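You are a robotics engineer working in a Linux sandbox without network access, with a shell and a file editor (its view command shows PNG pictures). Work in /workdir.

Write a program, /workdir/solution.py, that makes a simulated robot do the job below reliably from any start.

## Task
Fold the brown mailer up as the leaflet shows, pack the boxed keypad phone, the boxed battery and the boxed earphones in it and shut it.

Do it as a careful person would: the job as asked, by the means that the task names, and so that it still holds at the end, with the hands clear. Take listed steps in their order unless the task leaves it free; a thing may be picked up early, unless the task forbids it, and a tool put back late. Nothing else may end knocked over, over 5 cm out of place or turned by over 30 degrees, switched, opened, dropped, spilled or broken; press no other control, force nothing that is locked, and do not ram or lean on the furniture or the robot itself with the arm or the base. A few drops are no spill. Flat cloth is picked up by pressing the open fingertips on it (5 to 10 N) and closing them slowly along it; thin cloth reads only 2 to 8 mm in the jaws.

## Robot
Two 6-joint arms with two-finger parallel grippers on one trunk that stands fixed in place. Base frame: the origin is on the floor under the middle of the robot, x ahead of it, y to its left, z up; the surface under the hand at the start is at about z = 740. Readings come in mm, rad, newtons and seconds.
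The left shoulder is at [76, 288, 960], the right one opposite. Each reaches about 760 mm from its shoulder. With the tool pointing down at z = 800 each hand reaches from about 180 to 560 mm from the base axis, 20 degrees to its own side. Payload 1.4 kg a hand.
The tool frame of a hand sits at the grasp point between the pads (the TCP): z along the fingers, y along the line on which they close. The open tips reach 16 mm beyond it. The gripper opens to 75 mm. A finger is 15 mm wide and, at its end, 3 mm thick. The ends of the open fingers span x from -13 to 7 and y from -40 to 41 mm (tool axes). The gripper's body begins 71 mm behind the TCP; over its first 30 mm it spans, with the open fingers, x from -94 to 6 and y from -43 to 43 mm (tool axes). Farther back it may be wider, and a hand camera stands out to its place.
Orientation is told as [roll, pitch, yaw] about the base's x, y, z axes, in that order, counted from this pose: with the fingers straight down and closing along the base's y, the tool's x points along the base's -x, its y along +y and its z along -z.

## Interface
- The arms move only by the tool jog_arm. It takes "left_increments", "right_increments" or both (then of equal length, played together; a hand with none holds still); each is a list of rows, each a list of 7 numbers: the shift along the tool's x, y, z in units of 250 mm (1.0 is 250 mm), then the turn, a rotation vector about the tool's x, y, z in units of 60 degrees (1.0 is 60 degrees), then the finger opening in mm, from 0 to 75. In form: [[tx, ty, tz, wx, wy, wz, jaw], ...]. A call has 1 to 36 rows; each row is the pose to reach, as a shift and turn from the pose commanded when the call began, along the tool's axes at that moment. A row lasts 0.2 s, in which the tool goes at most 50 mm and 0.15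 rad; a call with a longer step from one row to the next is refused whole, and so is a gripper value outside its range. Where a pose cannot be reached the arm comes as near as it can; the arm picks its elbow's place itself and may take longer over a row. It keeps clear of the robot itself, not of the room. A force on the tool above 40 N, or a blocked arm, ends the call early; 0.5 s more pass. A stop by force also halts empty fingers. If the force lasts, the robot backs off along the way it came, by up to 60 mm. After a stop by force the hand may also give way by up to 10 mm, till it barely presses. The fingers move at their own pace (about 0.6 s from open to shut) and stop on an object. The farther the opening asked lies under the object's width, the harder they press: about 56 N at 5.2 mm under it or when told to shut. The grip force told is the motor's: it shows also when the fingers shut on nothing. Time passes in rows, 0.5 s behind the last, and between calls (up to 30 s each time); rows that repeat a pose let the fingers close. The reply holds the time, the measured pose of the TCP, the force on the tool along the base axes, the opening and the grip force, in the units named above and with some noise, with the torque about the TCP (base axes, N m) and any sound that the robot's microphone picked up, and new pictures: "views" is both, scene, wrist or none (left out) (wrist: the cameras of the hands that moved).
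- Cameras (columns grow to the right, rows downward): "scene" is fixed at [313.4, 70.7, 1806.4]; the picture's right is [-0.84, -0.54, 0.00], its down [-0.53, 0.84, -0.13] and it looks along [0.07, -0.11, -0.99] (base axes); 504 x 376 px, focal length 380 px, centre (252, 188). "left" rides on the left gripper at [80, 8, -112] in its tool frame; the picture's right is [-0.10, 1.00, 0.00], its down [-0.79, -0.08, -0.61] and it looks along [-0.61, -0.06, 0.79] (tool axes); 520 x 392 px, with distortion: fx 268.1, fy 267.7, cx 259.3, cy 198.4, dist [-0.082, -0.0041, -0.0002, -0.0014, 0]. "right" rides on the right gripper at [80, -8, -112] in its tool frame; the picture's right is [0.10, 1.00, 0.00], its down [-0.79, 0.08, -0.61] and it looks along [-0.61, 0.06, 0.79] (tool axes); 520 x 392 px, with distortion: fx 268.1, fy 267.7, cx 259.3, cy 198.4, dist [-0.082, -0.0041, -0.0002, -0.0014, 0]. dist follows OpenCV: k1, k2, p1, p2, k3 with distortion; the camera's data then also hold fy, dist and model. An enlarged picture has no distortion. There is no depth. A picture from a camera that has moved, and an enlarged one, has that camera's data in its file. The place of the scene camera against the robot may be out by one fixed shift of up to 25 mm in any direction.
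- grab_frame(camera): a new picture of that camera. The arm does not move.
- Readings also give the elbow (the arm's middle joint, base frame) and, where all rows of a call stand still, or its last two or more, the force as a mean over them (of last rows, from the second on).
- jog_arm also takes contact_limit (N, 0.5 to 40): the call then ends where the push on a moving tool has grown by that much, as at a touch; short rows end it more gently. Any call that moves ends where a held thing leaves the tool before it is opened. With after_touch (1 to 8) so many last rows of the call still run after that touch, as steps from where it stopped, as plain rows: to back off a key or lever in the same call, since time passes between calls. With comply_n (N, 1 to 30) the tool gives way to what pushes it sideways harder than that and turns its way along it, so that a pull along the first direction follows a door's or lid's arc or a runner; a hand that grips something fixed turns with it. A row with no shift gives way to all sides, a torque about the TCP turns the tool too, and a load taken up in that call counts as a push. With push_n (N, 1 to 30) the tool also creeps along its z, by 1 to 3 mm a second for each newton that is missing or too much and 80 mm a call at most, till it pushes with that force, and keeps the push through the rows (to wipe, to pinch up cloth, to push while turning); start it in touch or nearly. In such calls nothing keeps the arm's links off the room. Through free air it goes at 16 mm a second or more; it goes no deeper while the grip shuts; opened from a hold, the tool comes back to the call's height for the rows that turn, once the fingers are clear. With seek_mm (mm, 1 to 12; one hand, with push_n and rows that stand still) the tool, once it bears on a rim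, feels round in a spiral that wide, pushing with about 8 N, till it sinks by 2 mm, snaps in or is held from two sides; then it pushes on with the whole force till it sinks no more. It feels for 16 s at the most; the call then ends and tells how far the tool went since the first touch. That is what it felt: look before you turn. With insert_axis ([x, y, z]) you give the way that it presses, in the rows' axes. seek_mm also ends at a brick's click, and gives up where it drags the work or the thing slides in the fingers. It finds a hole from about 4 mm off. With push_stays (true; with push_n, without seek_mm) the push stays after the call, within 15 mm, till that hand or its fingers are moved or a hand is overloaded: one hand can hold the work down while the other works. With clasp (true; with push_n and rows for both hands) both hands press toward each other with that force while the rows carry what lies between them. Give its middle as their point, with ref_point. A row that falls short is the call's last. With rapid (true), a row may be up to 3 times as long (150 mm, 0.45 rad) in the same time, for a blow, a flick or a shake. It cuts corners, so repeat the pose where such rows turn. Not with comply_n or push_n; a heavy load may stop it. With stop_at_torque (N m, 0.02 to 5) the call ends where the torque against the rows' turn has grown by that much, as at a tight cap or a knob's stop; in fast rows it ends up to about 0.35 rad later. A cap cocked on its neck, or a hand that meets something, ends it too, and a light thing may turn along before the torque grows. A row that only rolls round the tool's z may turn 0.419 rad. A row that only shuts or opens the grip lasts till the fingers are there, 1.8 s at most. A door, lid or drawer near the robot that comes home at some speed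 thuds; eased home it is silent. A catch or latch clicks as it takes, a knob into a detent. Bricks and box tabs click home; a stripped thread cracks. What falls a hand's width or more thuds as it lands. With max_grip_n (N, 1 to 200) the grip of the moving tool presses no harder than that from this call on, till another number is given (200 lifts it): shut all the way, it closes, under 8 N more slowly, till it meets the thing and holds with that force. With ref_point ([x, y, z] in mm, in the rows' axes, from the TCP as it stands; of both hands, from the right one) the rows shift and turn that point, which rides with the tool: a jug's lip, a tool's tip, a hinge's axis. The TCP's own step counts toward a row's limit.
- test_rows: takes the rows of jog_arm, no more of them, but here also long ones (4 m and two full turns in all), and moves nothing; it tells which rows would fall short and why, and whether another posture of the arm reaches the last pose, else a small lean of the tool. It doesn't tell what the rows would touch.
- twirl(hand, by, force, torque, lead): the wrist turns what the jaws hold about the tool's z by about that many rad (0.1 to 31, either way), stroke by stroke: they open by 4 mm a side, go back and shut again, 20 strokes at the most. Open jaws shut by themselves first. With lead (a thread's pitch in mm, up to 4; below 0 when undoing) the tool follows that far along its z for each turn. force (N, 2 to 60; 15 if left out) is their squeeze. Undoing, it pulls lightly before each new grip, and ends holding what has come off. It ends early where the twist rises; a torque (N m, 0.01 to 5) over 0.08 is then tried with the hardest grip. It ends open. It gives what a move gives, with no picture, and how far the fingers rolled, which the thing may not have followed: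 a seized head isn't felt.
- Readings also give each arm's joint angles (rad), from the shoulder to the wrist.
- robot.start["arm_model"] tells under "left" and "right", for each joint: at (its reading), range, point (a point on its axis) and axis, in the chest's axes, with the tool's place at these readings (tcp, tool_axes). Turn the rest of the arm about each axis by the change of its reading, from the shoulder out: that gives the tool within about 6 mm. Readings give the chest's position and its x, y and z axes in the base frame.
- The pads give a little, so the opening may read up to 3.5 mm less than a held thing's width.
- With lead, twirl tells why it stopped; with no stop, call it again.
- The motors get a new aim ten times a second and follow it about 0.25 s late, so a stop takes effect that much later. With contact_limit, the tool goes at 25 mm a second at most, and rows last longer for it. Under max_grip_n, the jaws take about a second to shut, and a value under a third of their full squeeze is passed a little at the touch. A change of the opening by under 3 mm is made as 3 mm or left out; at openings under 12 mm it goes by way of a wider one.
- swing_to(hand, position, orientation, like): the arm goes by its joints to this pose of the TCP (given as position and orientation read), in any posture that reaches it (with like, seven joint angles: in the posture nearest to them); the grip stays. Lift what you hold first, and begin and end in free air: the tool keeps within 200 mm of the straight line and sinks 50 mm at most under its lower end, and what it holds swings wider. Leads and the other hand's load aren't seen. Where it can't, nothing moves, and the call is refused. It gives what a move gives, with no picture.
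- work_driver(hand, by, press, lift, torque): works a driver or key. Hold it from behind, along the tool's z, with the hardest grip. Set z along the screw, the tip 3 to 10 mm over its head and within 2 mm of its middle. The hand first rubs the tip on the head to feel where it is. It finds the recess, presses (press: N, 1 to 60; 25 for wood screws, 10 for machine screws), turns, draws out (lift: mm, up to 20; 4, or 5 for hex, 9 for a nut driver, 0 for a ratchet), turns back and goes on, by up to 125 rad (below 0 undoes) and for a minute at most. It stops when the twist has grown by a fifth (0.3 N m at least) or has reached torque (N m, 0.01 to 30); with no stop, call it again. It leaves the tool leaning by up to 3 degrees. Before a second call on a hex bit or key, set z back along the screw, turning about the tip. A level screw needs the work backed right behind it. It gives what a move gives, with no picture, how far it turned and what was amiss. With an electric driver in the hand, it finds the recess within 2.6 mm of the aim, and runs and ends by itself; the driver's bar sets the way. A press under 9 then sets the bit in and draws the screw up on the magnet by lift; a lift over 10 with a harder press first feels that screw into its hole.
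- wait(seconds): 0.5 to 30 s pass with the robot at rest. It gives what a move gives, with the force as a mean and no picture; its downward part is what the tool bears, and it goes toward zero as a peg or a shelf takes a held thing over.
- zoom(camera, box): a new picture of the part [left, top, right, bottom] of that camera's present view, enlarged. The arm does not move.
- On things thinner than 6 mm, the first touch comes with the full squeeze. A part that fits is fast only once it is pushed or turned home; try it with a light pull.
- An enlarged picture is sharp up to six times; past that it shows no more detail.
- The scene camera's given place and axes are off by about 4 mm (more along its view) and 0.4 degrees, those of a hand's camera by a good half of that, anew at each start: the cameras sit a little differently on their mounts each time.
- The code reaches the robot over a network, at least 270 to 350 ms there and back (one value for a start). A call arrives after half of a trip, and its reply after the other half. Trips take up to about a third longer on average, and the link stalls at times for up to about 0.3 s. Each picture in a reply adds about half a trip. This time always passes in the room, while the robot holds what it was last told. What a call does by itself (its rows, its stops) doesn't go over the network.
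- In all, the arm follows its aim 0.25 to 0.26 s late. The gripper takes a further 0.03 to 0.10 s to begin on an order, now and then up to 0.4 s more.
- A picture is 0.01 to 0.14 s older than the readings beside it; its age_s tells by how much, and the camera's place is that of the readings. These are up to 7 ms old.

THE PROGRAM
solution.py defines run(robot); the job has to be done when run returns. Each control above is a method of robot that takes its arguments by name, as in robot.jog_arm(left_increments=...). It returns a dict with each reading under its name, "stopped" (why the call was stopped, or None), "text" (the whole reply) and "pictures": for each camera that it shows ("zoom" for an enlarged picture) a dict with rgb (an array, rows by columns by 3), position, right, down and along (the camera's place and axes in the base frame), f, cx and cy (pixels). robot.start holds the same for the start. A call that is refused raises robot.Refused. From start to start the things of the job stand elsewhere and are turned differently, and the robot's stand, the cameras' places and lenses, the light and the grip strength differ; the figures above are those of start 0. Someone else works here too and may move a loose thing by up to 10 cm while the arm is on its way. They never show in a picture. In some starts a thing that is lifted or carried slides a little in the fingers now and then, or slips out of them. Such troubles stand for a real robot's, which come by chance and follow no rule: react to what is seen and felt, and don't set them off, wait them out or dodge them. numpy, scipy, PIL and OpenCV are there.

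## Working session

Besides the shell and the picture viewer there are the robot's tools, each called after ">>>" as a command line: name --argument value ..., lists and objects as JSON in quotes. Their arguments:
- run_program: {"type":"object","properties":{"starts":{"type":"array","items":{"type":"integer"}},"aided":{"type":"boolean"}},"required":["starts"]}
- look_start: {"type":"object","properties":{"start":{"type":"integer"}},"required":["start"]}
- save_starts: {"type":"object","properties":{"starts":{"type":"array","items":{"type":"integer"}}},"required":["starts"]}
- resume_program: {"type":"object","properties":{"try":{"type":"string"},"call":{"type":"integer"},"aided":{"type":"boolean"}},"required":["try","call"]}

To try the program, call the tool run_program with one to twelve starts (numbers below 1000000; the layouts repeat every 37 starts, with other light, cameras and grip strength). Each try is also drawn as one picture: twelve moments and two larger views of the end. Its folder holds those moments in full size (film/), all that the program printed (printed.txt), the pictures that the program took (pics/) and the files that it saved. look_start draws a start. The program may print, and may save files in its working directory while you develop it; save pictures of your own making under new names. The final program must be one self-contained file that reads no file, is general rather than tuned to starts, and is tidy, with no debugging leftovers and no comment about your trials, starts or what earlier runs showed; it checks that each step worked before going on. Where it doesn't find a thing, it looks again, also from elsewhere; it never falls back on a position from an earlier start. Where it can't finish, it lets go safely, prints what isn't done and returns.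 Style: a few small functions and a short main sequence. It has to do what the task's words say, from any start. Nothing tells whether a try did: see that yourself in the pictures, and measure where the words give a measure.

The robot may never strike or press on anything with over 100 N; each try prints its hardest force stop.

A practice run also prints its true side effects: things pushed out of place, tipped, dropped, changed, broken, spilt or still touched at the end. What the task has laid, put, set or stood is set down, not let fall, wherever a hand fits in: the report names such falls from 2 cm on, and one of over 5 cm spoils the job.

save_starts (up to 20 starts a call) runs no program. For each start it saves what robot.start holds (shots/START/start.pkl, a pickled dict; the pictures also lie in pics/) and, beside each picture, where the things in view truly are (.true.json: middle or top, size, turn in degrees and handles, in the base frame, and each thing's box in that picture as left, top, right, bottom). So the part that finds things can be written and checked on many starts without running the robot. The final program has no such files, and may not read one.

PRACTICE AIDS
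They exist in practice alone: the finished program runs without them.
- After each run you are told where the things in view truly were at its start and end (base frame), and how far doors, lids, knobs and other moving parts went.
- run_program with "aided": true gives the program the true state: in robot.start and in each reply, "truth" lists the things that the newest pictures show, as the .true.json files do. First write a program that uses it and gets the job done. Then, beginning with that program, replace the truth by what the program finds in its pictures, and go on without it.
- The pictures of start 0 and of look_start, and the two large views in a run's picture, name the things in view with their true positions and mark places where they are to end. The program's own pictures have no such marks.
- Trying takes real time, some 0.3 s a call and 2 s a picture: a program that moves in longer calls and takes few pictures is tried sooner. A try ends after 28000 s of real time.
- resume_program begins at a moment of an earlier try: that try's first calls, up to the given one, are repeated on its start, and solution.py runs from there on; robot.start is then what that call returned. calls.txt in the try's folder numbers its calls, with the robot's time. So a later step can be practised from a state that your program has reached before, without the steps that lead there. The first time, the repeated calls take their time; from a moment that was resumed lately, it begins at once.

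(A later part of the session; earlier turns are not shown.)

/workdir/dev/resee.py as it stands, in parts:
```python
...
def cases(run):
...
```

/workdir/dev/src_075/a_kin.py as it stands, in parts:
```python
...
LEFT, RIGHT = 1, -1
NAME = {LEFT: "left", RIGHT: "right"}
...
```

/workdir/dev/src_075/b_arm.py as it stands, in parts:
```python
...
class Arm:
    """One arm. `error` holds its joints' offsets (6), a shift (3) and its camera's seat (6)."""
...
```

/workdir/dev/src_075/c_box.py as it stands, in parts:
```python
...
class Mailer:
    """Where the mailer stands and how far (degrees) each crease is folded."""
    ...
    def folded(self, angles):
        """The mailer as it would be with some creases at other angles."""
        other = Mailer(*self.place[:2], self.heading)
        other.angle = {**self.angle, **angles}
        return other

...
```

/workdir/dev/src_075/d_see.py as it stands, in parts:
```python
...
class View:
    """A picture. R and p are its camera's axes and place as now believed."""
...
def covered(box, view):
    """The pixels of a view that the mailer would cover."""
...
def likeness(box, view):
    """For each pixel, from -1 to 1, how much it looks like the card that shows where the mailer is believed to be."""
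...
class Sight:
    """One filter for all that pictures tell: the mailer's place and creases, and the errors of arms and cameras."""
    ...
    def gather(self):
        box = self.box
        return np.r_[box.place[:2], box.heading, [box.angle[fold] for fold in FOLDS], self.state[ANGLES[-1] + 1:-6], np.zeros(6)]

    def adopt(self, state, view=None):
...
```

```bash
cd /workdir; sed -n '255,$p' src/d_see.py; sed -n 1,110p src/d_see.py
```

```text
def carries(fold, panel):
    """Whether a panel moves when a crease is folded."""
    while panel[0] != "floor" and panel != fold:
        parent = CREASES[panel[0]][0]
        panel = parent, panel[1] * (parent in SIDED)
    return panel == fold


CARRIES = np.array([[carries(fold, panel) for fold in FOLDS] for panel in PANELS])
POSE, ANGLES, JITTER = np.arange(3), 3 + np.arange(len(FOLDS)), np.arange(-6, 0)
MOUNT = {"left": ANGLES[-1] + 1 + np.arange(15), "right": ANGLES[-1] + 16 + np.arange(15), "scene": np.arange(-12, -6)}
ARM_SPREAD = [0.03, 0.02, 0.02, 0.07, 0.04, 0.04, 8, 8, 4, 2, 2, 2, 0.006, 0.006, 0.006]


class Sight:
    """One filter for all that pictures tell: the mailer's place and creases, and the errors of arms and cameras."""

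    def __init__(self, arms, box):
        self.arms, self.box = arms, box
        spread = np.r_[25, 25, 3, np.zeros(len(FOLDS)), ARM_SPREAD, ARM_SPREAD, 15, 15, 15, 0.008, 0.008, 0.008, np.zeros(6)]
        self.state, self.doubt = np.zeros(len(spread)), np.diag(spread ** 2)

    def unsettle(self, index, spread):
        """Forget what was known of these parts of the state."""
        self.doubt[index, :] = self.doubt[:, index] = 0
        self.doubt[index, index] = np.square(spread)

    def gather(self):
        box = self.box
        return np.r_[box.place[:2], box.heading, [box.angle[fold] for fold in FOLDS], self.state[ANGLES[-1] + 1:-6], np.zeros(6)]

    def adopt(self, state, view=None):
        self.state = state
        self.box.place[:2], self.box.heading = state[:2], state[2]
        self.box.angle.update(zip(FOLDS, state[ANGLES]))
        for arm in self.arms.arm.values():
            arm.error = state[MOUNT[arm.name]]
        if view:
            R, p = view.pose(state[self.mount(view)])
            view.R, view.p = rot(state[-3:]) @ R, p + state[-6:-3]

    def mount(self, view):
        return MOUNT[view.arm.name if view.arm else "scene"]

    def slopes(self, view, points, ways, owners):
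        """How many pixels each edge point moves outward as each part of the state grows."""
        box, normal = self.box, ways / (ways ** 2).sum(1, keepdims=True)
        J = np.zeros((len(points), len(self.state)))
        J[:, :2], J[:, 2] = normal[:, :2], np.cross(points - box.place, normal)[:, 2] * np.pi / 180
        for n, (name, side) in enumerate(FOLDS):
            (R, p), (_, (x, y), (dx, dy)) = box.frame(name, side), CREASES[name]
            pivot = box.place + yaw(box.heading) @ (R @ [x, y * side, CARD / 2] + p)
            axis = yaw(box.heading) @ R @ [dy * side, -dx, 0]
            J[:, ANGLES[n]] = CARRIES[owners, n] * (np.cross(points - pivot, normal) @ axis) * np.pi / 180
        J[:, JITTER] = -np.c_[normal, np.cross(points - view.p, normal)]
        error = self.state[self.mount(view)]
        R0, p0 = view.pose(error)
        for index, nudge in zip(self.mount(view), np.eye(len(error)) * 1e-4):
            R, p = view.pose(error + nudge)
            J[:, index] = J[:, JITTER] @ np.r_[p - p0, rotvec(R @ R0.T)] / 1e-4
        return J

    def search(self, views, folds, strides=(12, 12, 6, 6, 3)):
        """Learn from views after the mailer may have shifted and these creases may stand anywhere in their ranges."""
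        self.unsettle(POSE, [15, 15, 6])
        angles = ANGLES[[FOLDS.index(fold) for fold in folds]]
        self.unsettle(angles, 8)
        state, expected, doubt = self.gather(), self.gather()[angles], self.doubt.copy()
        for view in views:
            self.adopt(state, view)
        cards = [likeness(self.box, view) for view in views]

        def score(state):
            self.adopt(state)
            agreement = sum(card[covered(self.box, view)].sum() for card, view in zip(cards, views))
            return agreement - 3 * np.minimum(abs(state[angles] - expected), 60).sum()
        moves = np.eye(len(state))
        for size in strides:
            for index, (low, high) in zip(angles, folds.values()):
                state = max((state + (angle - state[index]) * moves[index] for angle in np.arange(low, high + 1, 3.0)), key=score)
            for move in moves[POSE] * [[size], [size], [min(size / 2, 8)]]:
                state = max((state + steps * move for steps in (0, -1, 1, -2, 2)), key=score)
        self.adopt(state)
        for reach in (14, 6):
            self.doubt = doubt.copy()
            self.state[ANGLES[-1] + 1:] = state[ANGLES[-1] + 1:]
            seen = sum(self.fit(view, reach) for view in views)
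        return seen

    def fit(self, view, widest=45):
        """Learn from a view. Gives how many edge points agree with the mailer as it is then believed."""
        self.unsettle(JITTER, np.repeat([0.6, 0.003], 3))
        prior = self.gather()
        self.adopt(prior, view)
        reach, doubt = None, self.doubt
        for _ in range(12):
            points, ways, owners = silhouette(self.box, view)
            J = self.slopes(view, points, ways, owners)
            if reach is None:
                reach = min(2.5 * np.sqrt(np.percentile(((J @ doubt) * J).sum(1), 80)), widest)
            reach = max(int(reach), 3)
            miss = view.edges(points, ways, reach)
            J, miss = J[np.isfinite(miss)], miss[np.isfinite(miss)]
            target, left = miss + J @ (self.state - prior), miss
            for _ in range(4):
                scale = max(reach / 5, 0.8)
                weight = 1 / (1 + (left / scale) ** 2) ** 2 / scale ** 2
                doubt = np.linalg.solve(np.eye(len(prior)) + self.doubt @ (J.T * weight) @ J, self.doubt)
                change = doubt @ J.T @ (weight * target)
                left = target - J @ change
            self.adopt(prior + change, view)
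            if reach == 3 and np.linalg.norm(left - miss) <= 0.15 * np.sqrt(len(miss)):
                break
            reach *= 0.7
        self.doubt = (doubt + doubt.T) / 2
        return int((abs(left) < 1).sum())


# ---------------------------------------------------------------- seeing

PANELS = list(OUTLINES)
FOLDS = PANELS[1:]
PATTERN = np.full((600, 600), -1, np.int8)                   # the flat blank, 1 px a mm: which panel is where
for number, outline in enumerate(OUTLINES.values()):
    cv2.fillPoly(PATTERN, [np.int32((outline + 300) * 16)], number, shift=4)


def border(outline, step=4):
    """Points along the sides of an outline, and the way out of it at each."""
    area = cv2.contourArea(np.float32(outline), True)
    points, ways = [], []
    for a, b in zip(outline, np.roll(outline, -1, 0)):
        along = unit(b - a)
        for s in np.arange(2.5, np.linalg.norm(b - a) - 2, step):
            points.append([*(a + s * along), CARD / 2])
            ways.append(np.sign(area) * np.array([along[1], -along[0], 0]))
    return np.array(points), np.array(ways)


BORDERS = [border(outline) for outline in OUTLINES.values()]
OUTLINE = np.concatenate([points for points, _ in BORDERS])


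class View:
    """A picture. R and p are its camera's axes and place as now believed."""

    def __init__(self, picture, arm=None):
        self.lens, self.arm = picture, arm
        self.R, self.p = np.c_[picture["right"], picture["down"], picture["along"]], np.array(picture["position"])
        self.told = self.R, self.p
        if arm:
            self.q = arm.q
            p, R, _, _ = forward(arm.side, arm.q)
            self.told = R.T @ self.R, R.T @ (self.p - p)
        self.rgb = cv2.GaussianBlur(np.float32(picture["rgb"]), (0, 0), 0.8) + 4
        red, green, blue = np.moveaxis(self.rgb, -1, 0)
        self.warmth, self.green, self.brown = np.log(red / blue), np.log(green / np.sqrt(red * blue)), red - 0.85 * blue

    def pose(self, error):
        """The camera's axes and place, given the errors of its mount."""
        R, p = self.told
        R, p = rot(error[-3:]) @ R, p + error[-6:-3]
        if self.arm:
            place, tool, _, _ = forward(self.arm.side, self.q + error[:6])
            R, p = tool @ R, tool @ p + place + error[6:9]
        return R, p

    def project(self, points):
        """Rows and columns at which points of the room show."""
        lens = self.lens
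        x, y, z = np.moveaxis((points - self.p) @ self.R, -1, 0)
        x, y = x / np.maximum(z, 1e-3), y / np.maximum(z, 1e-3)
        k1, k2, p1, p2, _ = lens.get("dist", np.zeros(5))
        r = np.minimum(x * x + y * y, 2.5)
        gain = 1 + k1 * r + k2 * r * r
        column = (x * gain + 2 * p1 * x * y + p2 * (r + 2 * x * x)) * lens["f"] + lens["cx"] - 0.5
        row = (y * gain + 2 * p2 * x * y + p1 * (r + 2 * y * y)) * lens.get("fy", lens["f"]) + lens["cy"] - 0.5
        return row, column

    def ground(self, pixels, height):
        """Where the lines of sight through these pixels (column, row) come down to a height over the table."""
        lens = self.lens
        inner = np.array([[lens["f"], 0, lens["cx"] - 0.5], [0, lens.get("fy", lens["f"]), lens["cy"] - 0.5], [0, 0, 1]])
        flat = cv2.undistortPoints(np.float32(pixels), inner, np.float32(lens.get("dist", np.zeros(5))))[:, 0]
        rays = np.c_[flat, np.ones(len(flat))] @ self.R.T
        return np.float32(self.p[:2] + rays[:, :2] * (TABLE + height - self.p[2]) / np.minimum(rays[:, 2:], -0.05))

    def tints(self):
        """How much warmer, greener and lighter than the table top each pixel is."""
        tints = [self.warmth, self.green, np.log(self.rgb).mean(-1)]
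        seen = np.array([self.sample(tint, GRID[70:230:2, 100:350:2]).ravel() for tint in tints]).T
        seen = seen[seen[:, 2] > np.nanpercentile(seen[:, 2], 90) - 0.9]
        table = np.median(seen[seen[:, 0] < np.percentile(seen[:, 0], 5) + 0.13], 0)
        return [tint - value for tint, value in zip(tints, table)]

    def sample(self, image, points):
        return map_coordinates(image, self.project(points), order=1, cval=np.nan)

    def edges(self, points, ways, reach):
        """How many `ways` (a pixel each) from each point the card ends and the table or the dark begins, else nan."""
        steps = np.arange(-reach - 4, reach + 4.1, 0.5)
        line = points[:, None] + steps[:, None] * ways[:, None]
        brown, warmth = self.sample(self.brown, line), self.sample(self.warmth, line)
        drop = brown[:, 4:-12] - brown[:, 12:-4]
        inside, beyond = warmth[:, 2:-14], np.minimum(warmth[:, 16:], warmth[:, 12:-4])
        drop[~((inside > 0.25) & (drop > np.where(inside - beyond > 0.42, 0.4, 0.62) * brown[:, 2:-14]))] = 0
        best = np.argmax(drop * (1 - 0.3 * abs(steps[8:-8]) / reach), 1)
        near = best[:, None] + np.arange(3, 14)
        slope = np.maximum(np.take_along_axis(brown, near - 1, 1) - np.take_along_axis(brown, near + 1, 1), 0) ** 2
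        found = (slope * steps[near]).sum(1) / (slope.sum(1) + 1e-9)
        return np.where(drop.max(1) > 8, found, np.nan)


def silhouette(box, view):
    """Points of the room where the mailer should end in a view, a pixel's way outward there, and their panels."""
    world = yaw(box.heading)
    frames = [(world @ R, world @ p + box.place) for R, p in (box.frame(*panel) for panel in PANELS)]
    parts = []
    for number, ((R, p), (flat, out)) in enumerate(zip(frames, BORDERS)):
        points, out = flat @ R.T + p, out @ R.T
        facing = (view.p - points[0]) @ R[:, 2]
        points = points + np.sign(facing) * R[:, 2] * CARD / 2
        rays = points - view.p
        far = np.linalg.norm(rays, axis=1, keepdims=True)
        ways = np.cross(np.cross(out, R[:, 2]), rays)
        ways *= np.sign((ways * out).sum(1, keepdims=True)) * far / np.linalg.norm(ways, axis=1, keepdims=True) / view.lens["f"]
```

```bash
cd /workdir; sed -n 110,181p src/d_see.py; sed -n 1,48p dev/harness.py | cut -c1-260; ls dev/*.py | tr '\n' ' '; ls runs/071_start210/pics | tail -32 | tr '\n' ' '
```

```text
        ways *= np.sign((ways * out).sum(1, keepdims=True)) * far / np.linalg.norm(ways, axis=1, keepdims=True) / view.lens["f"]
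        keep = abs(facing) > 0.12 * far[:, 0]
        parts.append((points[keep], ways[keep], np.full(keep.sum(), number)))
    points, ways, owners = map(np.concatenate, zip(*parts))
    size = np.linalg.norm(ways, axis=1, keepdims=True)
    free = np.ones(len(points), bool)
    for number, (R, p) in enumerate(frames):
        eye = R.T @ (view.p - p)
        for margin in (3.5, 7):
            rays = (points + ways * np.maximum(margin / size, margin) - view.p) @ R
            depth = (CARD / 2 - eye[2]) / (rays[:, 2] + 1e-9)
            x, y = np.clip(eye[:2] + depth[:, None] * rays[:, :2] + 300.5, 0, 599).astype(int).T
            free &= (PATTERN[y, x] != number) | (depth < 0) | (owners == number)
    return points[free], ways[free], owners[free]


def covered(box, view):
    """The pixels of a view that the mailer would cover."""
    mask = np.zeros(view.brown.shape, np.uint8)
    for panel, (flat, _) in zip(PANELS, BORDERS):
        R, p = box.frame(*panel)
        rows, columns = view.project(box.room(flat[::2] @ R.T + p))
        cv2.fillPoly(mask, [np.int32(np.clip(np.c_[columns, rows], -2000, 2000))], 1)
    return mask > 0


def likeness(box, view):
    """For each pixel, from -1 to 1, how much it looks like the card that shows where the mailer is believed to be."""
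    card = covered(box, view) & (view.warmth > 0.25)
    warmer = view.warmth - np.median(np.r_[0.45, view.warmth[card]])
    greener = view.green - np.median(np.r_[0.05, view.green[card]])
    return np.minimum(np.interp(warmer, [-0.55, -0.3, -0.16, -0.07, 0.15, 0.25], [-1, -0.1, -0.2, 1, 1, -0.5]),
                      np.interp(abs(greener), [0.045, 0.07], [1, -0.25]))


GRID = np.stack(np.meshgrid(np.arange(-100, 1100, 4.0), np.arange(-900, 900, 4.0), [TABLE], indexing="ij"), -1)[:, :, 0]


def find_blank(view):
    """Place and heading at which a flat blank stands out best from the table in a view."""
    warmth = np.float32(np.clip(np.nan_to_num(view.sample(view.warmth, GRID)), -0.3, 0.7))
    around = np.stack(np.meshgrid(*[np.arange(-80, 81) * 4.0] * 2, [0], indexing="ij"), -1)[:, :, 0]
    best = (-np.inf,)
    for heading in range(-180, 180, 3):
        x, y, _ = np.moveaxis(np.clip(around @ yaw(heading) + 300.5, 0, 599).astype(int), -1, 0)
        card = np.uint8(PATTERN[y, x] >= 0)
        inner, outer = card - cv2.erode(card, np.ones((15, 15))), cv2.dilate(card, np.ones((11, 11))) - card
        kernel = card / card.sum() + inner / inner.sum() - 2.0 * outer / outer.sum()
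        score = cv2.filter2D(warmth, -1, np.float32(kernel))[60:220, 100:350]
        i, j = np.unravel_index(score.argmax(), score.shape)
        best = max(best, (score[i, j], *GRID[i + 60, j + 100, :2], heading))
    return best[1:]


CELLS = GRID[::2, ::2]


def match(image, headings, stamp, allowed=True):
    """Heading and place at which a stamp, a function of x and y, fits an image of the CELLS best."""
    around = np.stack(np.meshgrid(*[np.arange(-78, 79) * 8.0] * 2, [0], indexing="ij"), -1)[:, :, 0]
    best = (-np.inf,)
    for heading in headings:
        kernel = np.float32(stamp(*np.moveaxis(around @ yaw(heading), -1, 0)[:2]))
        score = np.where(allowed, cv2.filter2D(np.float32(image), -1, kernel, borderType=cv2.BORDER_CONSTANT), -np.inf)
        best = max(best, (score.max(), heading, score.argmax()))
    return best[1], CELLS.reshape(-1, 3)[best[2]]


def papery(warm, green, light):
    return (warm > 0.12) & (warm < 0.55) & (light + 2 * warm > 0.45) & (light > -0.1)




# ======== practice harness
import pickle, sys, os
np.set_printoptions(precision=2,suppress=True,linewidth=200)
def say(*a): open('notes.txt','a').write(' '.join(map(str,a))+'\n')
def fmt(v,d=0): return '('+' '.join('%.*f'%(d,x) for x in v)+')'
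import time, traceback
T0=time.time()
def why(e): return str(e)+' @'+' '.join('%s:%d'%(f.name,f.lineno) for f in traceback.extract_tb(e.__traceback__)[1:]) 
class Spy:
    def __init__(s,r,n=0): s._r=r; s.n=n; s.start=r.start; s.last=r.start; s.Refused=r.Refused; s.log=[]; s.pics=[]
    def __getattr__(s,k):
        def call(**a):
            if time.time()-T0>globals().get('LIMIT',5000): raise SystemExit
            r=s.last=getattr(s._r,k)(**a); s.n+=1
            for key in r:
                if 'reach' in key or 'sound' in key or 'heard' in key: say('  !',s.n,key[:22],str(r[key])[:110])
            if r.get('stopped'): say('  STOP',s.n,r['stopped'][:100])
            s.log.append({**{x:r[x] for x in r if x!='pictures'},'n':s.n})
            if r.get('pictures'): pickle.dump({**r,'n':s.n},open('p%04d.pkl'%s.n,'wb'))
            return r
        return call
TN={'front wall':'front','back wall':'back','lid':'lid','tuck flap':'tuck','front ear':'front ear','back ear':'back ear','outer wall':'outer','wall top':'rim','inner wall':'inner','lid wing':'wing'}
def true_angles(r):
    out={}
    for t in r.get('truth') or []:
        if 'now' in t:
            w=t['name'].split()[2:]; s={'left':1,'right':-1}.get(w[0],0); out[TN[' '.join(w[abs(s):])],s]=t['now']
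    return out
def true_pose(r):
    for t in r.get('truth') or []:
        if t['name']=='brown mailer': return np.array([*t['centre'][:2],TABLE]),(t['yaw']+270)%360-180,t['tilt']
def short(k): return ''.join(w[0] for w in k[0].split())+{0:k[0][1:3],1:'L',-1:'R'}[k[1]]
G={'seen':{}}
def note(tag,*sides,sync=False):
    if 'box' not in G: return
    r=G['spy'].last; arms,box=G['arms'],G['box']; T=true_angles(r); P=true_pose(r)
    ch=' '.join('%s=%g'%(short(k),v) for k,v in T.items() if abs(v-G['seen'].get(k,0))>.9); G['seen'].update(T)
    m='' if not P or fmt(P[0][:2])+str(P[1:])==G.get('pose') else 'M%s h%d t%d'%(fmt(P[0][:2]),P[1],P[2])
    if P: G['pose']=fmt(P[0][:2])+str(P[1:])
    say(G['spy'].n,tag,*['%s%s F%s%s'%(NAME[s][0],fmt(box.local(s,arms[s].tip())),fmt(yaw(-box.heading)@arms[s].force()*[1,s,1],1),' w%.1f g%.0f'%(arms[s].width,arms[s].squeeze) if arms[s].aim.jaw or arms[s].width>1 else '') for s in sides],m,ch)
    if sync and P: box.place,box.heading=P[:2]; box.angle.update(T)
_search=Sight.search
def _s2(self,views,folds,*a):
    n=_search(self,views,folds,*a); T=true_angles(G['spy'].last); b=self.box; P=true_pose(G['spy'].last)
    say(G['spy'].n,' see',n,fmt(b.place[:2],1),'%.1f'%b.heading,'/%s %d'%(fmt(P[0][:2]),P[1]) if P else '',' '.join('%s=%.1f/%s'%(short(f),b.angle[f],T.get(f)) for f in folds)); return n
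Sight.search=_s2
dev/an1.py dev/an2.py dev/an3.py dev/an4.py dev/an5.py dev/armfit.py dev/armfit2.py dev/c1.py dev/c2.py dev/cal.py dev/cal2.py dev/clear.py dev/dj.py dev/dry.py dev/e1.py dev/e10.py dev/e2.py dev/e3.py dev/e4.py dev/e5.py dev/e6.py dev/e6b.py dev/e7.py dev/e8.py dev/e9.py dev/ed.py dev/f_fold_old.py dev/final.py dev/fit0.py dev/foot.py dev/full.py dev/gd.py dev/geo.py dev/harness.py dev/hist.py dev/jumps.py dev/kin.py dev/last_x3.py dev/leaf.py dev/leaf2.py dev/lg.py dev/lib0.py dev/lib1.py dev/lib2.py dev/lock.py dev/maps.py dev/mont.py dev/o1.py dev/p1.py dev/p10.py dev/p11.py dev/p12.py dev/p2.py dev/p3.py dev/p4.py dev/p5.py dev/p6.py dev/p7.py dev/p8.py dev/p9.py dev/place.py dev/place2.py dev/plan.py dev/pp.py dev/q1.py dev/q2.py dev/q3.py dev/q4.py dev/q5.py dev/rect.py dev/replay.py dev/resee.py dev/runner.py dev/side.py dev/solution_066.py dev/solution_068.py dev/solution_069.py dev/solution_070.py dev/solution_071.py dev/solution_072.py dev/solution_073.py dev/solution_075.py dev/t_kin.py dev/tops.py dev/tops2.py dev/tr.py dev/v1.py dev/v2.py dev/v3.py dev/v4.py dev/v5.py dev/v6.py dev/v7.py dev/v8.py dev/vw.py dev/x1.py dev/x10.py dev/x11.py dev/x12.py dev/x13.py dev/x14.py dev/x15.py dev/x16.py dev/x17.py dev/x18.py dev/x19.py dev/x2.py dev/x20.py dev/x21.py dev/x22.py dev/x23.py dev/x24.py dev/x3.py dev/x30.py dev/x31.py dev/x32.py dev/x33.py dev/x34.py dev/x35.py dev/x36.py dev/x37.py dev/x4.py dev/x5.py dev/x6.py dev/x7.py dev/x8.py dev/x9.py 584_left.json 584_left.png 626_left.json 626_left.png 626_right.json 626_right.png 630_left.json 630_left.png 678_left.json 678_left.png 678_right.json 678_right.png 683_left.json 683_left.png 723_left.json 723_left.png 723_right.json 723_right.png 727_left.json 727_left.png 764_left.json 764_left.png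 764_right.json 764_right.png 769_left.json 769_left.png 825_left.json 825_left.png 825_right.json 825_right.png 829_left.json 829_left.png 
```

```bash
cd /workdir; cat dev/resee.py | cut -c1-240; cat dev/mont.py | head -30; python - <<'E'
import pickle,numpy as np,cv2
ims=[]
for n in (420,486,524):
    r=pickle.load(open('runs/071_start210/p%04d.pkl'%n,'rb'))
    ims.append(np.hstack([r['pictures'][c]['rgb'] for c in('left','right')]))
cv2.imwrite('/tmp/m.png',np.vstack(ims)[:,:,::-1])
E
```

```text
# python dev/resee.py RUN starts... : replay the surveys offline; prior = truth + offset
import sys,glob,pickle,re; sys.path.insert(0,'/workdir/dev')
from dry import *
import dry as D
src=open('/workdir/dev/harness.py').read(); exec(src[src.index('TN={'):src.index("G={'seen'")])
KEY={short(k):k for k in FOLDS}
RANGE={'front':(0,105),'back':(15,110),'lid':(-10,92),'tuck':(0,110),'front ear':(-50,100),'back ear':(-50,100),'outer':(0,92),'rim':(0,60),'inner':(0,70),'wing':(0,100)}
def cases(run):
    L={r['n']:r for r in pickle.load(open(run+'/log.pkl','rb'))}; cur={}; st={}
    for n in sorted(L): cur.update(true_angles(L[n])); st[n]=dict(cur)
    cks=[pickle.load(open(f,'rb')) for f in glob.glob(run+'/ck_*.pkl')]; pose=None
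    for l in open(run+'/notes.txt'):
        m=re.match(r'(\d+)  see (\d+) \(([^)]*)\) (\S+) (/\([^)]*\) \S+)? ?(.*)',l)
        if not m: continue
        n=int(m[1]); r=pickle.load(open(run+'/p%04d.pkl'%n,'rb')); new=[*map(float,m[3].split()),float(m[4])]
        folds=[KEY[w.split('=')[0]] for w in m[6].split()]
        if 'zoom' not in r['pictures'] and int(m[2])>40 and folds: yield n,r,min(cks,key=lambda d:abs(d['n']-n)),pose or new,new,folds,st[n]
        pose=new
def replay(r,ck,pose,folds,T,off):
    class A: pass
    arms=A(); arms.arm={s:Arm(s,r) for s in NAME}; box=Mailer(*pose); box.angle.update(T)
    for f in folds: box.angle[f]+=off
    S=Sight(arms,box); S.state,S.doubt=(x.copy() for x in ck['sight'])
    views=[View(r['pictures'][NAME[s]],arms.arm[s]) for s in NAME if NAME[s] in r['pictures']]
    return S.search(views,{f:RANGE[f[0]] for f in folds}),box
if __name__=='__main__':
    if os.environ.get('PATCH'): exec(open(os.environ['PATCH']).read(),vars(D))
    for s in sys.argv[2:]:
        out=[]
        for n,r,ck,pose,new,folds,T in cases('/workdir/runs/%s_start%s'%(sys.argv[1],s)):
            seen,box=replay(r,ck,pose,folds,T,float(os.environ.get('O',0)))
            bad=['%s%.0f/%.0f'%(short(f),box.angle[f],T.get(f,0)) for f in folds if abs(box.angle[f]-T.get(f,0))>6]
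            d=np.linalg.norm(box.place[:2]-new[:2])
            out.append('%d:%s'%(n,','.join(bad+['p%.0f'%d]*int(d>3)) or 'ok'))
        print(s,' '.join(out),flush=True)
import cv2, numpy as np, sys
def mont(files, out, cols=3, scale=1.0, labels=None):
    ims=[cv2.imread(f) if isinstance(f,str) else f for f in files]
    ims=[cv2.resize(i,None,fx=scale,fy=scale,interpolation=cv2.INTER_CUBIC if scale>1 else cv2.INTER_AREA) for i in ims]
    h=max(i.shape[0] for i in ims); w=max(i.shape[1] for i in ims)
    rows=(len(ims)+cols-1)//cols
    M=np.zeros((rows*h,cols*w,3),np.uint8)
    for k,i in enumerate(ims):
        r,c=divmod(k,cols); M[r*h:r*h+i.shape[0],c*w:c*w+i.shape[1]]=i
        if labels: cv2.putText(M,str(labels[k]),(c*w+4,r*h+16),0,0.55,(0,255,255),2)
    cv2.imwrite(out,M)
```

View /tmp/m.png

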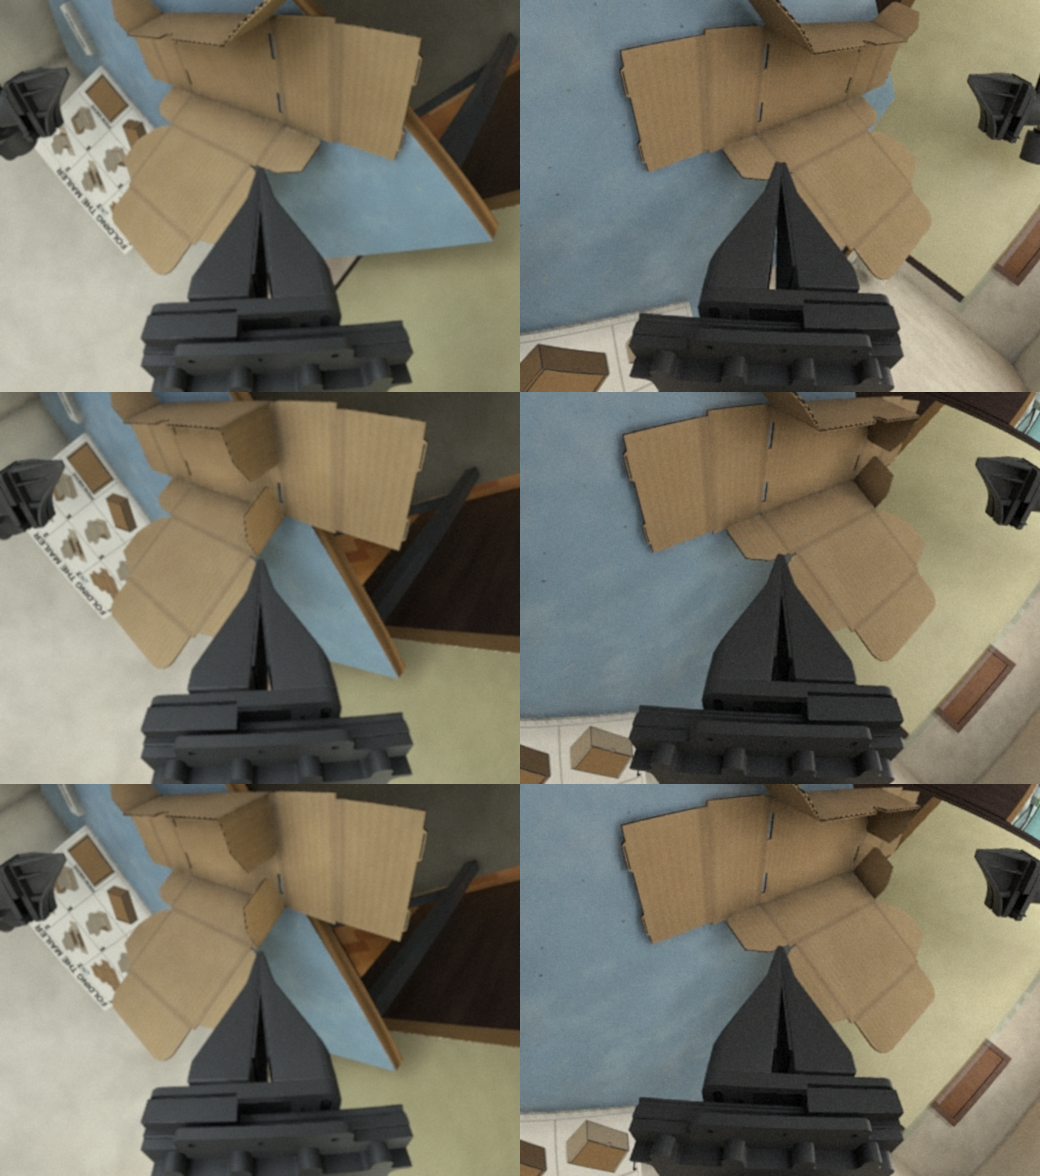

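```bash
cd /workdir; sed -n 1,25p dev/dry.py | cut -c1-200; cat > /tmp/lk.py <<'E'
import sys; sys.path.insert(0,'/workdir/dev')
from resee import *
rows=[]
for run,ns in (('071_start210',(353,486)),('070_start64',(199,301)),('070_start60',(None,))):
    C=list(cases('/workdir/runs/'+run))
    for n,r,ck,pose,new,folds,T in ([c for c in C if c[0] in ns] or C[-1:]):
        arm=Arm(LEFT,r); box=Mailer(*new); box.angle.update(T)
        class A: pass
        arms=A(); arms.arm={LEFT:arm,RIGHT:Arm(RIGHT,r)}
        S=Sight(arms,box); S.state,S.doubt=(x.copy() for x in ck['sight'])
        if 'left' not in r['pictures']: continue
        v=View(r['pictures']['left'],arm); S.adopt(S.gather(),v)
        L=likeness(box,v); cov=covered(box,v); light=np.log(v.rgb).mean(-1); light-=np.median(light[cov&(v.warmth>.25)])
        g=lambda a: np.repeat(np.uint8(np.clip(a,0,255))[...,None],3,2)
        im=r['pictures']['left']['rgb'].copy(); im[cv2.Canny(np.uint8(cov)*255,50,100)>0]=(255,0,0)
        rows.append(np.hstack([im,g(L*127+128),cv2.applyColorMap(np.uint8(np.clip((light+1.25)*170,0,255)),cv2.COLORMAP_JET)[:,:,::-1]])); print(run,n)
cv2.imwrite('/tmp/m.png',cv2.resize(np.vstack(rows),None,fx=.75,fy=.75)[:,:,::-1])
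E
python /tmp/lk.py
```

```text
import sys,glob,inspect,copy,os
sys.path.insert(0,'/workdir/dev')
for _f in sorted(glob.glob('/workdir/src/*.py')): exec(compile(open(_f).read(),_f,'exec'))
exec(open('/workdir/dev/clear.py').read())
from mont import mont
np.set_printoptions(precision=2,suppress=True,linewidth=200)
_aim=Mailer.aim
def _aim2(s,*a,**k):
    r=_aim(s,*a,**k); r.state=dict(s.angle) if getattr(s,'copy',0) else None; return r
_fo=Mailer.folded
def _fo2(s,a):
    r=_fo(s,a); r.copy=1; return r
Mailer.folded=_fo2
Mailer.aim=_aim2
_rep=replace
def replace(a,**k):
    r=_rep(a,**k); r.state=getattr(a,'state',None); return r
def fmt(v,d=0): return '('+' '.join('%.*f'%(d,x) for x in v)+')'
class DryArm:
    def __init__(s,side): s.side=side; s.aim=Aim(np.array([300,250.*side,960]),np.diag([-1.,1,-1]),75); s.width=3; s.squeeze=0; s.name=NAME[side]
    def tip(s): return s.aim.point
    def force(s): return np.array(s.aim.force,float)
class DryArms:
    def __init__(s,box,quiet=False): s.arm={k:DryArm(k) for k in NAME}; s.box=box; s.state=dict(box.angle); s.quiet=quiet; s.shots=[]; s.reply={'stopped':None,'text':''}; s.all=[]; s.rowcount=0; s.cli
    def __getitem__(s,k): return s.arm[k]
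071_start210 353
071_start210 486
070_start64 199
070_start64 301
070_start60 274
```

View /tmp/m.png

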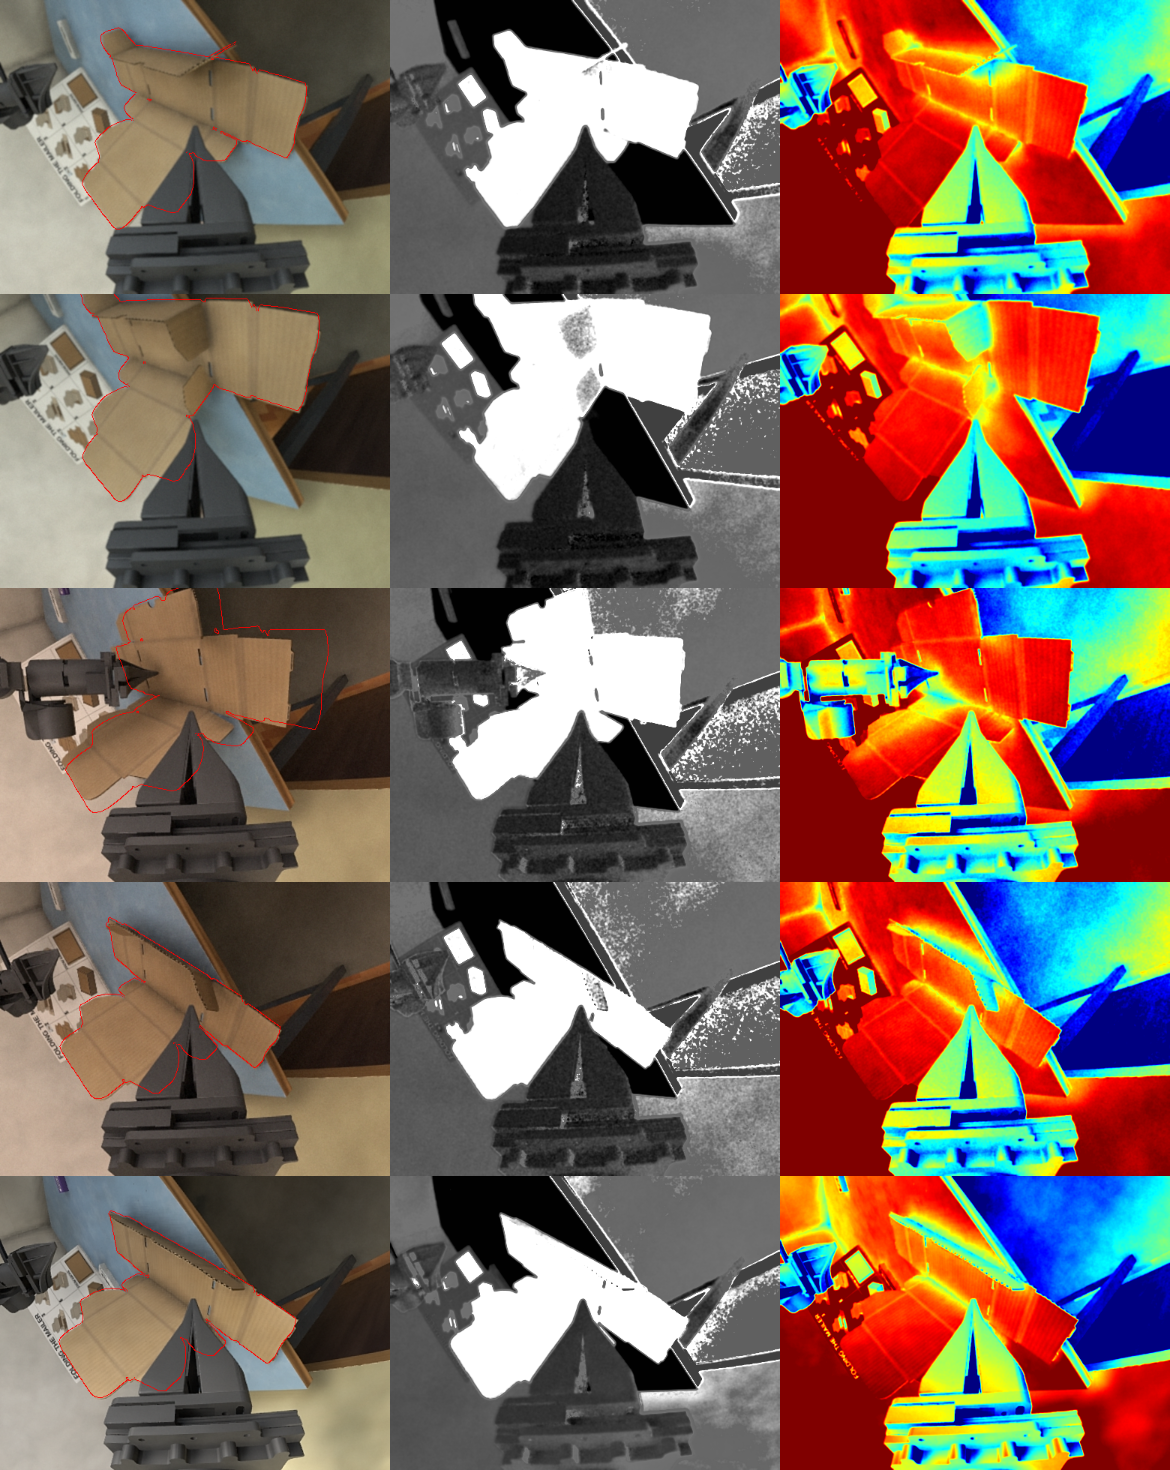

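```bash
cd /workdir; cat > /tmp/lk.py <<'E'
import sys; sys.path.insert(0,'/workdir/dev')
from resee import *
rows=[]
C=list(cases('/workdir/runs/071_start210'))
for n,r,ck,pose,new,folds,T in [c for c in C if c[0] in (486,570)]:
    box=Mailer(*new); box.angle.update(T)
    class A: pass
    arms=A(); arms.arm={s:Arm(s,r) for s in NAME}
    S=Sight(arms,box); S.state,S.doubt=(x.copy() for x in ck['sight']); row=[]
    for s in NAME:
        v=View(r['pictures'][NAME[s]],arms.arm[s]); S.adopt(S.gather(),v); L=likeness(box,v)
        for e in ('front ear','back ear'):
            print(n,NAME[s],e,[int(L[covered(box.folded({(e,LEFT):a}),v)].sum()-L[covered(box,v)].sum()) for a in range(-50,101,15)])
        im=np.repeat(np.uint8(L*127+128)[...,None],3,2)
        im[cv2.Canny(np.uint8(covered(box.folded({('front ear',LEFT):-40}),v))*255,50,100)>0]=(0,255,0)
        im[cv2.Canny(np.uint8(covered(box,v))*255,50,100)>0]=(255,0,0); row.append(im)
    rows.append(np.hstack(row))
cv2.imwrite('/tmp/m.png',np.vstack(rows)[:,:,::-1])
E
python /tmp/lk.py
```

```text
486 left front ear [2, 33, 3, 8, 0, 0, 0, 0, 0, 0, 0]
486 left back ear [-1788, -1929, -1924, -1742, -1357, -841, -265, 2, 2, 0, 0]
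486 right front ear [-55, -58, -50, -8, -65, -28, 24, 51, 35, 11, -24]
486 right back ear [-913, -910, -672, -415, -184, -32, 33, 36, 39, 15, -129]
570 left front ear [-4, 52, 8, 24, 0, 0, 0, 0, 0, 0, 0]
570 left back ear [-1810, -1984, -1972, -1797, -1438, -938, -361, 0, 1, 0, 0]
570 right front ear [-84, -84, -72, -21, -75, -33, 13, 45, 42, 13, -17]
570 right back ear [-922, -919, -690, -428, -194, -43, 21, 24, 25, 10, -119]
```

View /tmp/m.png

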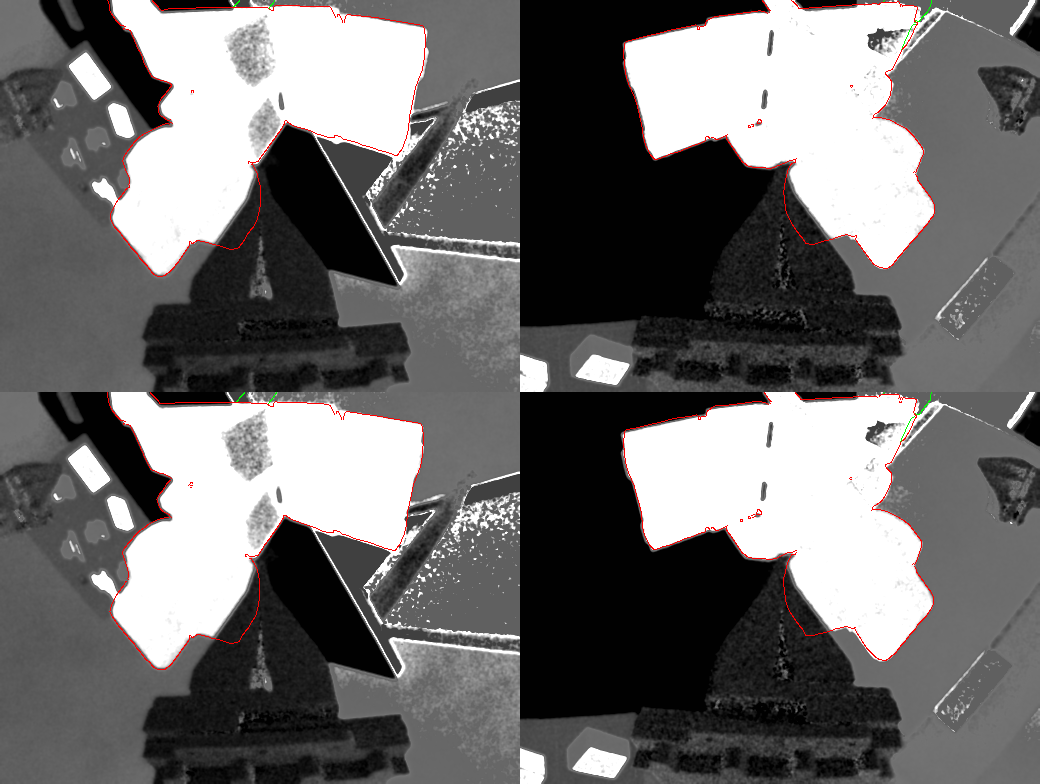

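```bash
cd /workdir; time python dev/resee.py 071 210; grep -n "agreement -" runs/071_start210/solution.py; grep -n "def bend" -A16 runs/071_start210/solution.py | tail -6;  grep -h " see " runs/071_start{102,200,201,202,203}/notes.txt | grep "beL.*feL.*bac\|beR.*feR.*bac" | cut -c1-130
```

```text
210 119:ok 126:ok 146:ok 149:ok 168:p4 199:bac105/126,p14 202:ok 205:p54 208:ok 215:ok 239:ok 242:ok 284:ok 310:ok 313:fro64/71,p10 316:ok 353:ok 386:ok 418:ok 420:ok 425:ok 486:beL94/88,feL-40/88 490:ok 524:feL-34/91 529:ok 570:ok 574:ok 621:feL-35/92 626:ok 665:ok 669:ok 705:feL79/92 710:ok 764:beL100/94 768:ok
645:            return agreement - 3 * np.minimum(abs(state[angles] - expected), 20).sum()
1128-    reached = job.follow({side: way_over}, [side], step=16, most=3 * force, slack=5); note('peak %s' % reached, side)
1129-    job.move({side: [finger(peak + share * (after - peak), force * (1 - share)) for share in (0.3, 0.65, 1)]
1130-              + shifted(job, side, finger(after - 4), np.multiply(way, 15), np.multiply(way, 80) + 20 * UP)}, 15); note('off', side)
1131-    job.box.angle[fold] = after
1132-    return reached
1133-
224  see 539 (461.4 20.7) -3.1 /(469 22) -3 beL=-16.0/None feL=-44.2/-39.1 bac=83.5/None fro=96.5/None
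278  see 527 (426.3 21.2) -0.7 /(434 23) 0 beL=84.1/84.2 feL=86.2/85.3 bac=78.0/None fro=91.4/None
279  see 513 (426.1 21.4) -0.7 /(434 23) 0 beR=-16.4/None feR=-40.1/-39.0 bac=78.1/None fro=91.8/None
335  see 536 (426.6 21.1) -0.5 /(434 23) 0 beR=86.1/None feR=89.4/88.9 bac=77.9/None fro=89.1/None
276  see 504 (464.0 3.9) -4.8 /(464 3) -5 beL=-24.5/None feL=-43.7/-38.2 bac=85.2/None fro=96.9/None
334  see 517 (422.1 -0.6) -0.3 /(423 -1) 0 beL=82.5/82.6 feL=85.2/87.4 bac=79.0/None fro=92.4/None
335  see 528 (422.1 -0.5) -0.3 /(423 -1) 0 beR=-24.1/None feR=-37.1/-38.1 bac=79.0/None fro=92.5/None
389  see 542 (416.7 -0.5) -0.2 /(417 -1) 0 beR=82.4/None feR=87.9/88.0 bac=79.2/None fro=90.0/None
245  see 543 (470.7 1.1) -4.5 /(479 0) -5 beL=-16.4/None feL=-42.7/-37.7 bac=81.3/None fro=96.1/None
302  see 533 (418.6 -1.2) -0.1 /(427 -1) 0 beL=84.5/84.8 feL=87.2/88.8 bac=78.4/None fro=93.1/None
303  see 541 (418.7 -0.8) -0.1 /(427 -1) 0 beR=-16.1/None feR=-36.4/-37.6 bac=78.5/None fro=92.9/None
358  see 543 (419.9 -1.3) 0.0 /(429 -1) 0 beR=83.2/None feR=84.5/86.0 bac=77.2/None fro=89.3/None
217  see 525 (467.5 -6.6) -4.6 /(473 -12) -5 beL=-17.9/None feL=-42.1/-35.9 bac=82.6/None fro=95.7/None
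274  see 532 (419.1 -10.3) -0.3 /(425 -16) 0 beL=85.1/83.6 feL=87.3/87.1 bac=77.4/None fro=92.6/None
275  see 533 (419.1 -10.5) -0.2 /(425 -16) 0 beR=-17.3/None feR=-37.3/-35.8 bac=77.5/None fro=92.8/None
330  see 527 (418.9 -10.8) -0.4 /(425 -16) -1 beR=84.3/None feR=89.1/88.6 bac=78.1/None fro=89.8/None
238  see 545 (471.8 8.9) -4.7 /(477 6) -5 beL=-17.8/None feL=-38.4/-34.0 bac=83.1/None fro=97.2/None
291  see 512 (430.5 4.2) -0.4 /(436 2) -1 beL=82.3/83.5 feL=79.1/83.1 bac=78.8/None fro=91.0/None
292  see 527 (430.3 4.4) -0.5 /(436 2) -1 beR=-17.3/None feR=-43.2/-41.5 bac=78.9/None fro=90.8/None
348  see 540 (431.3 4.5) -0.2 /(437 2) 0 beR=82.0/None feR=89.4/89.1 bac=78.0/None fro=89.5/None
real	0m57.803s
user	1m4.979s
sys	0m0.302s
```

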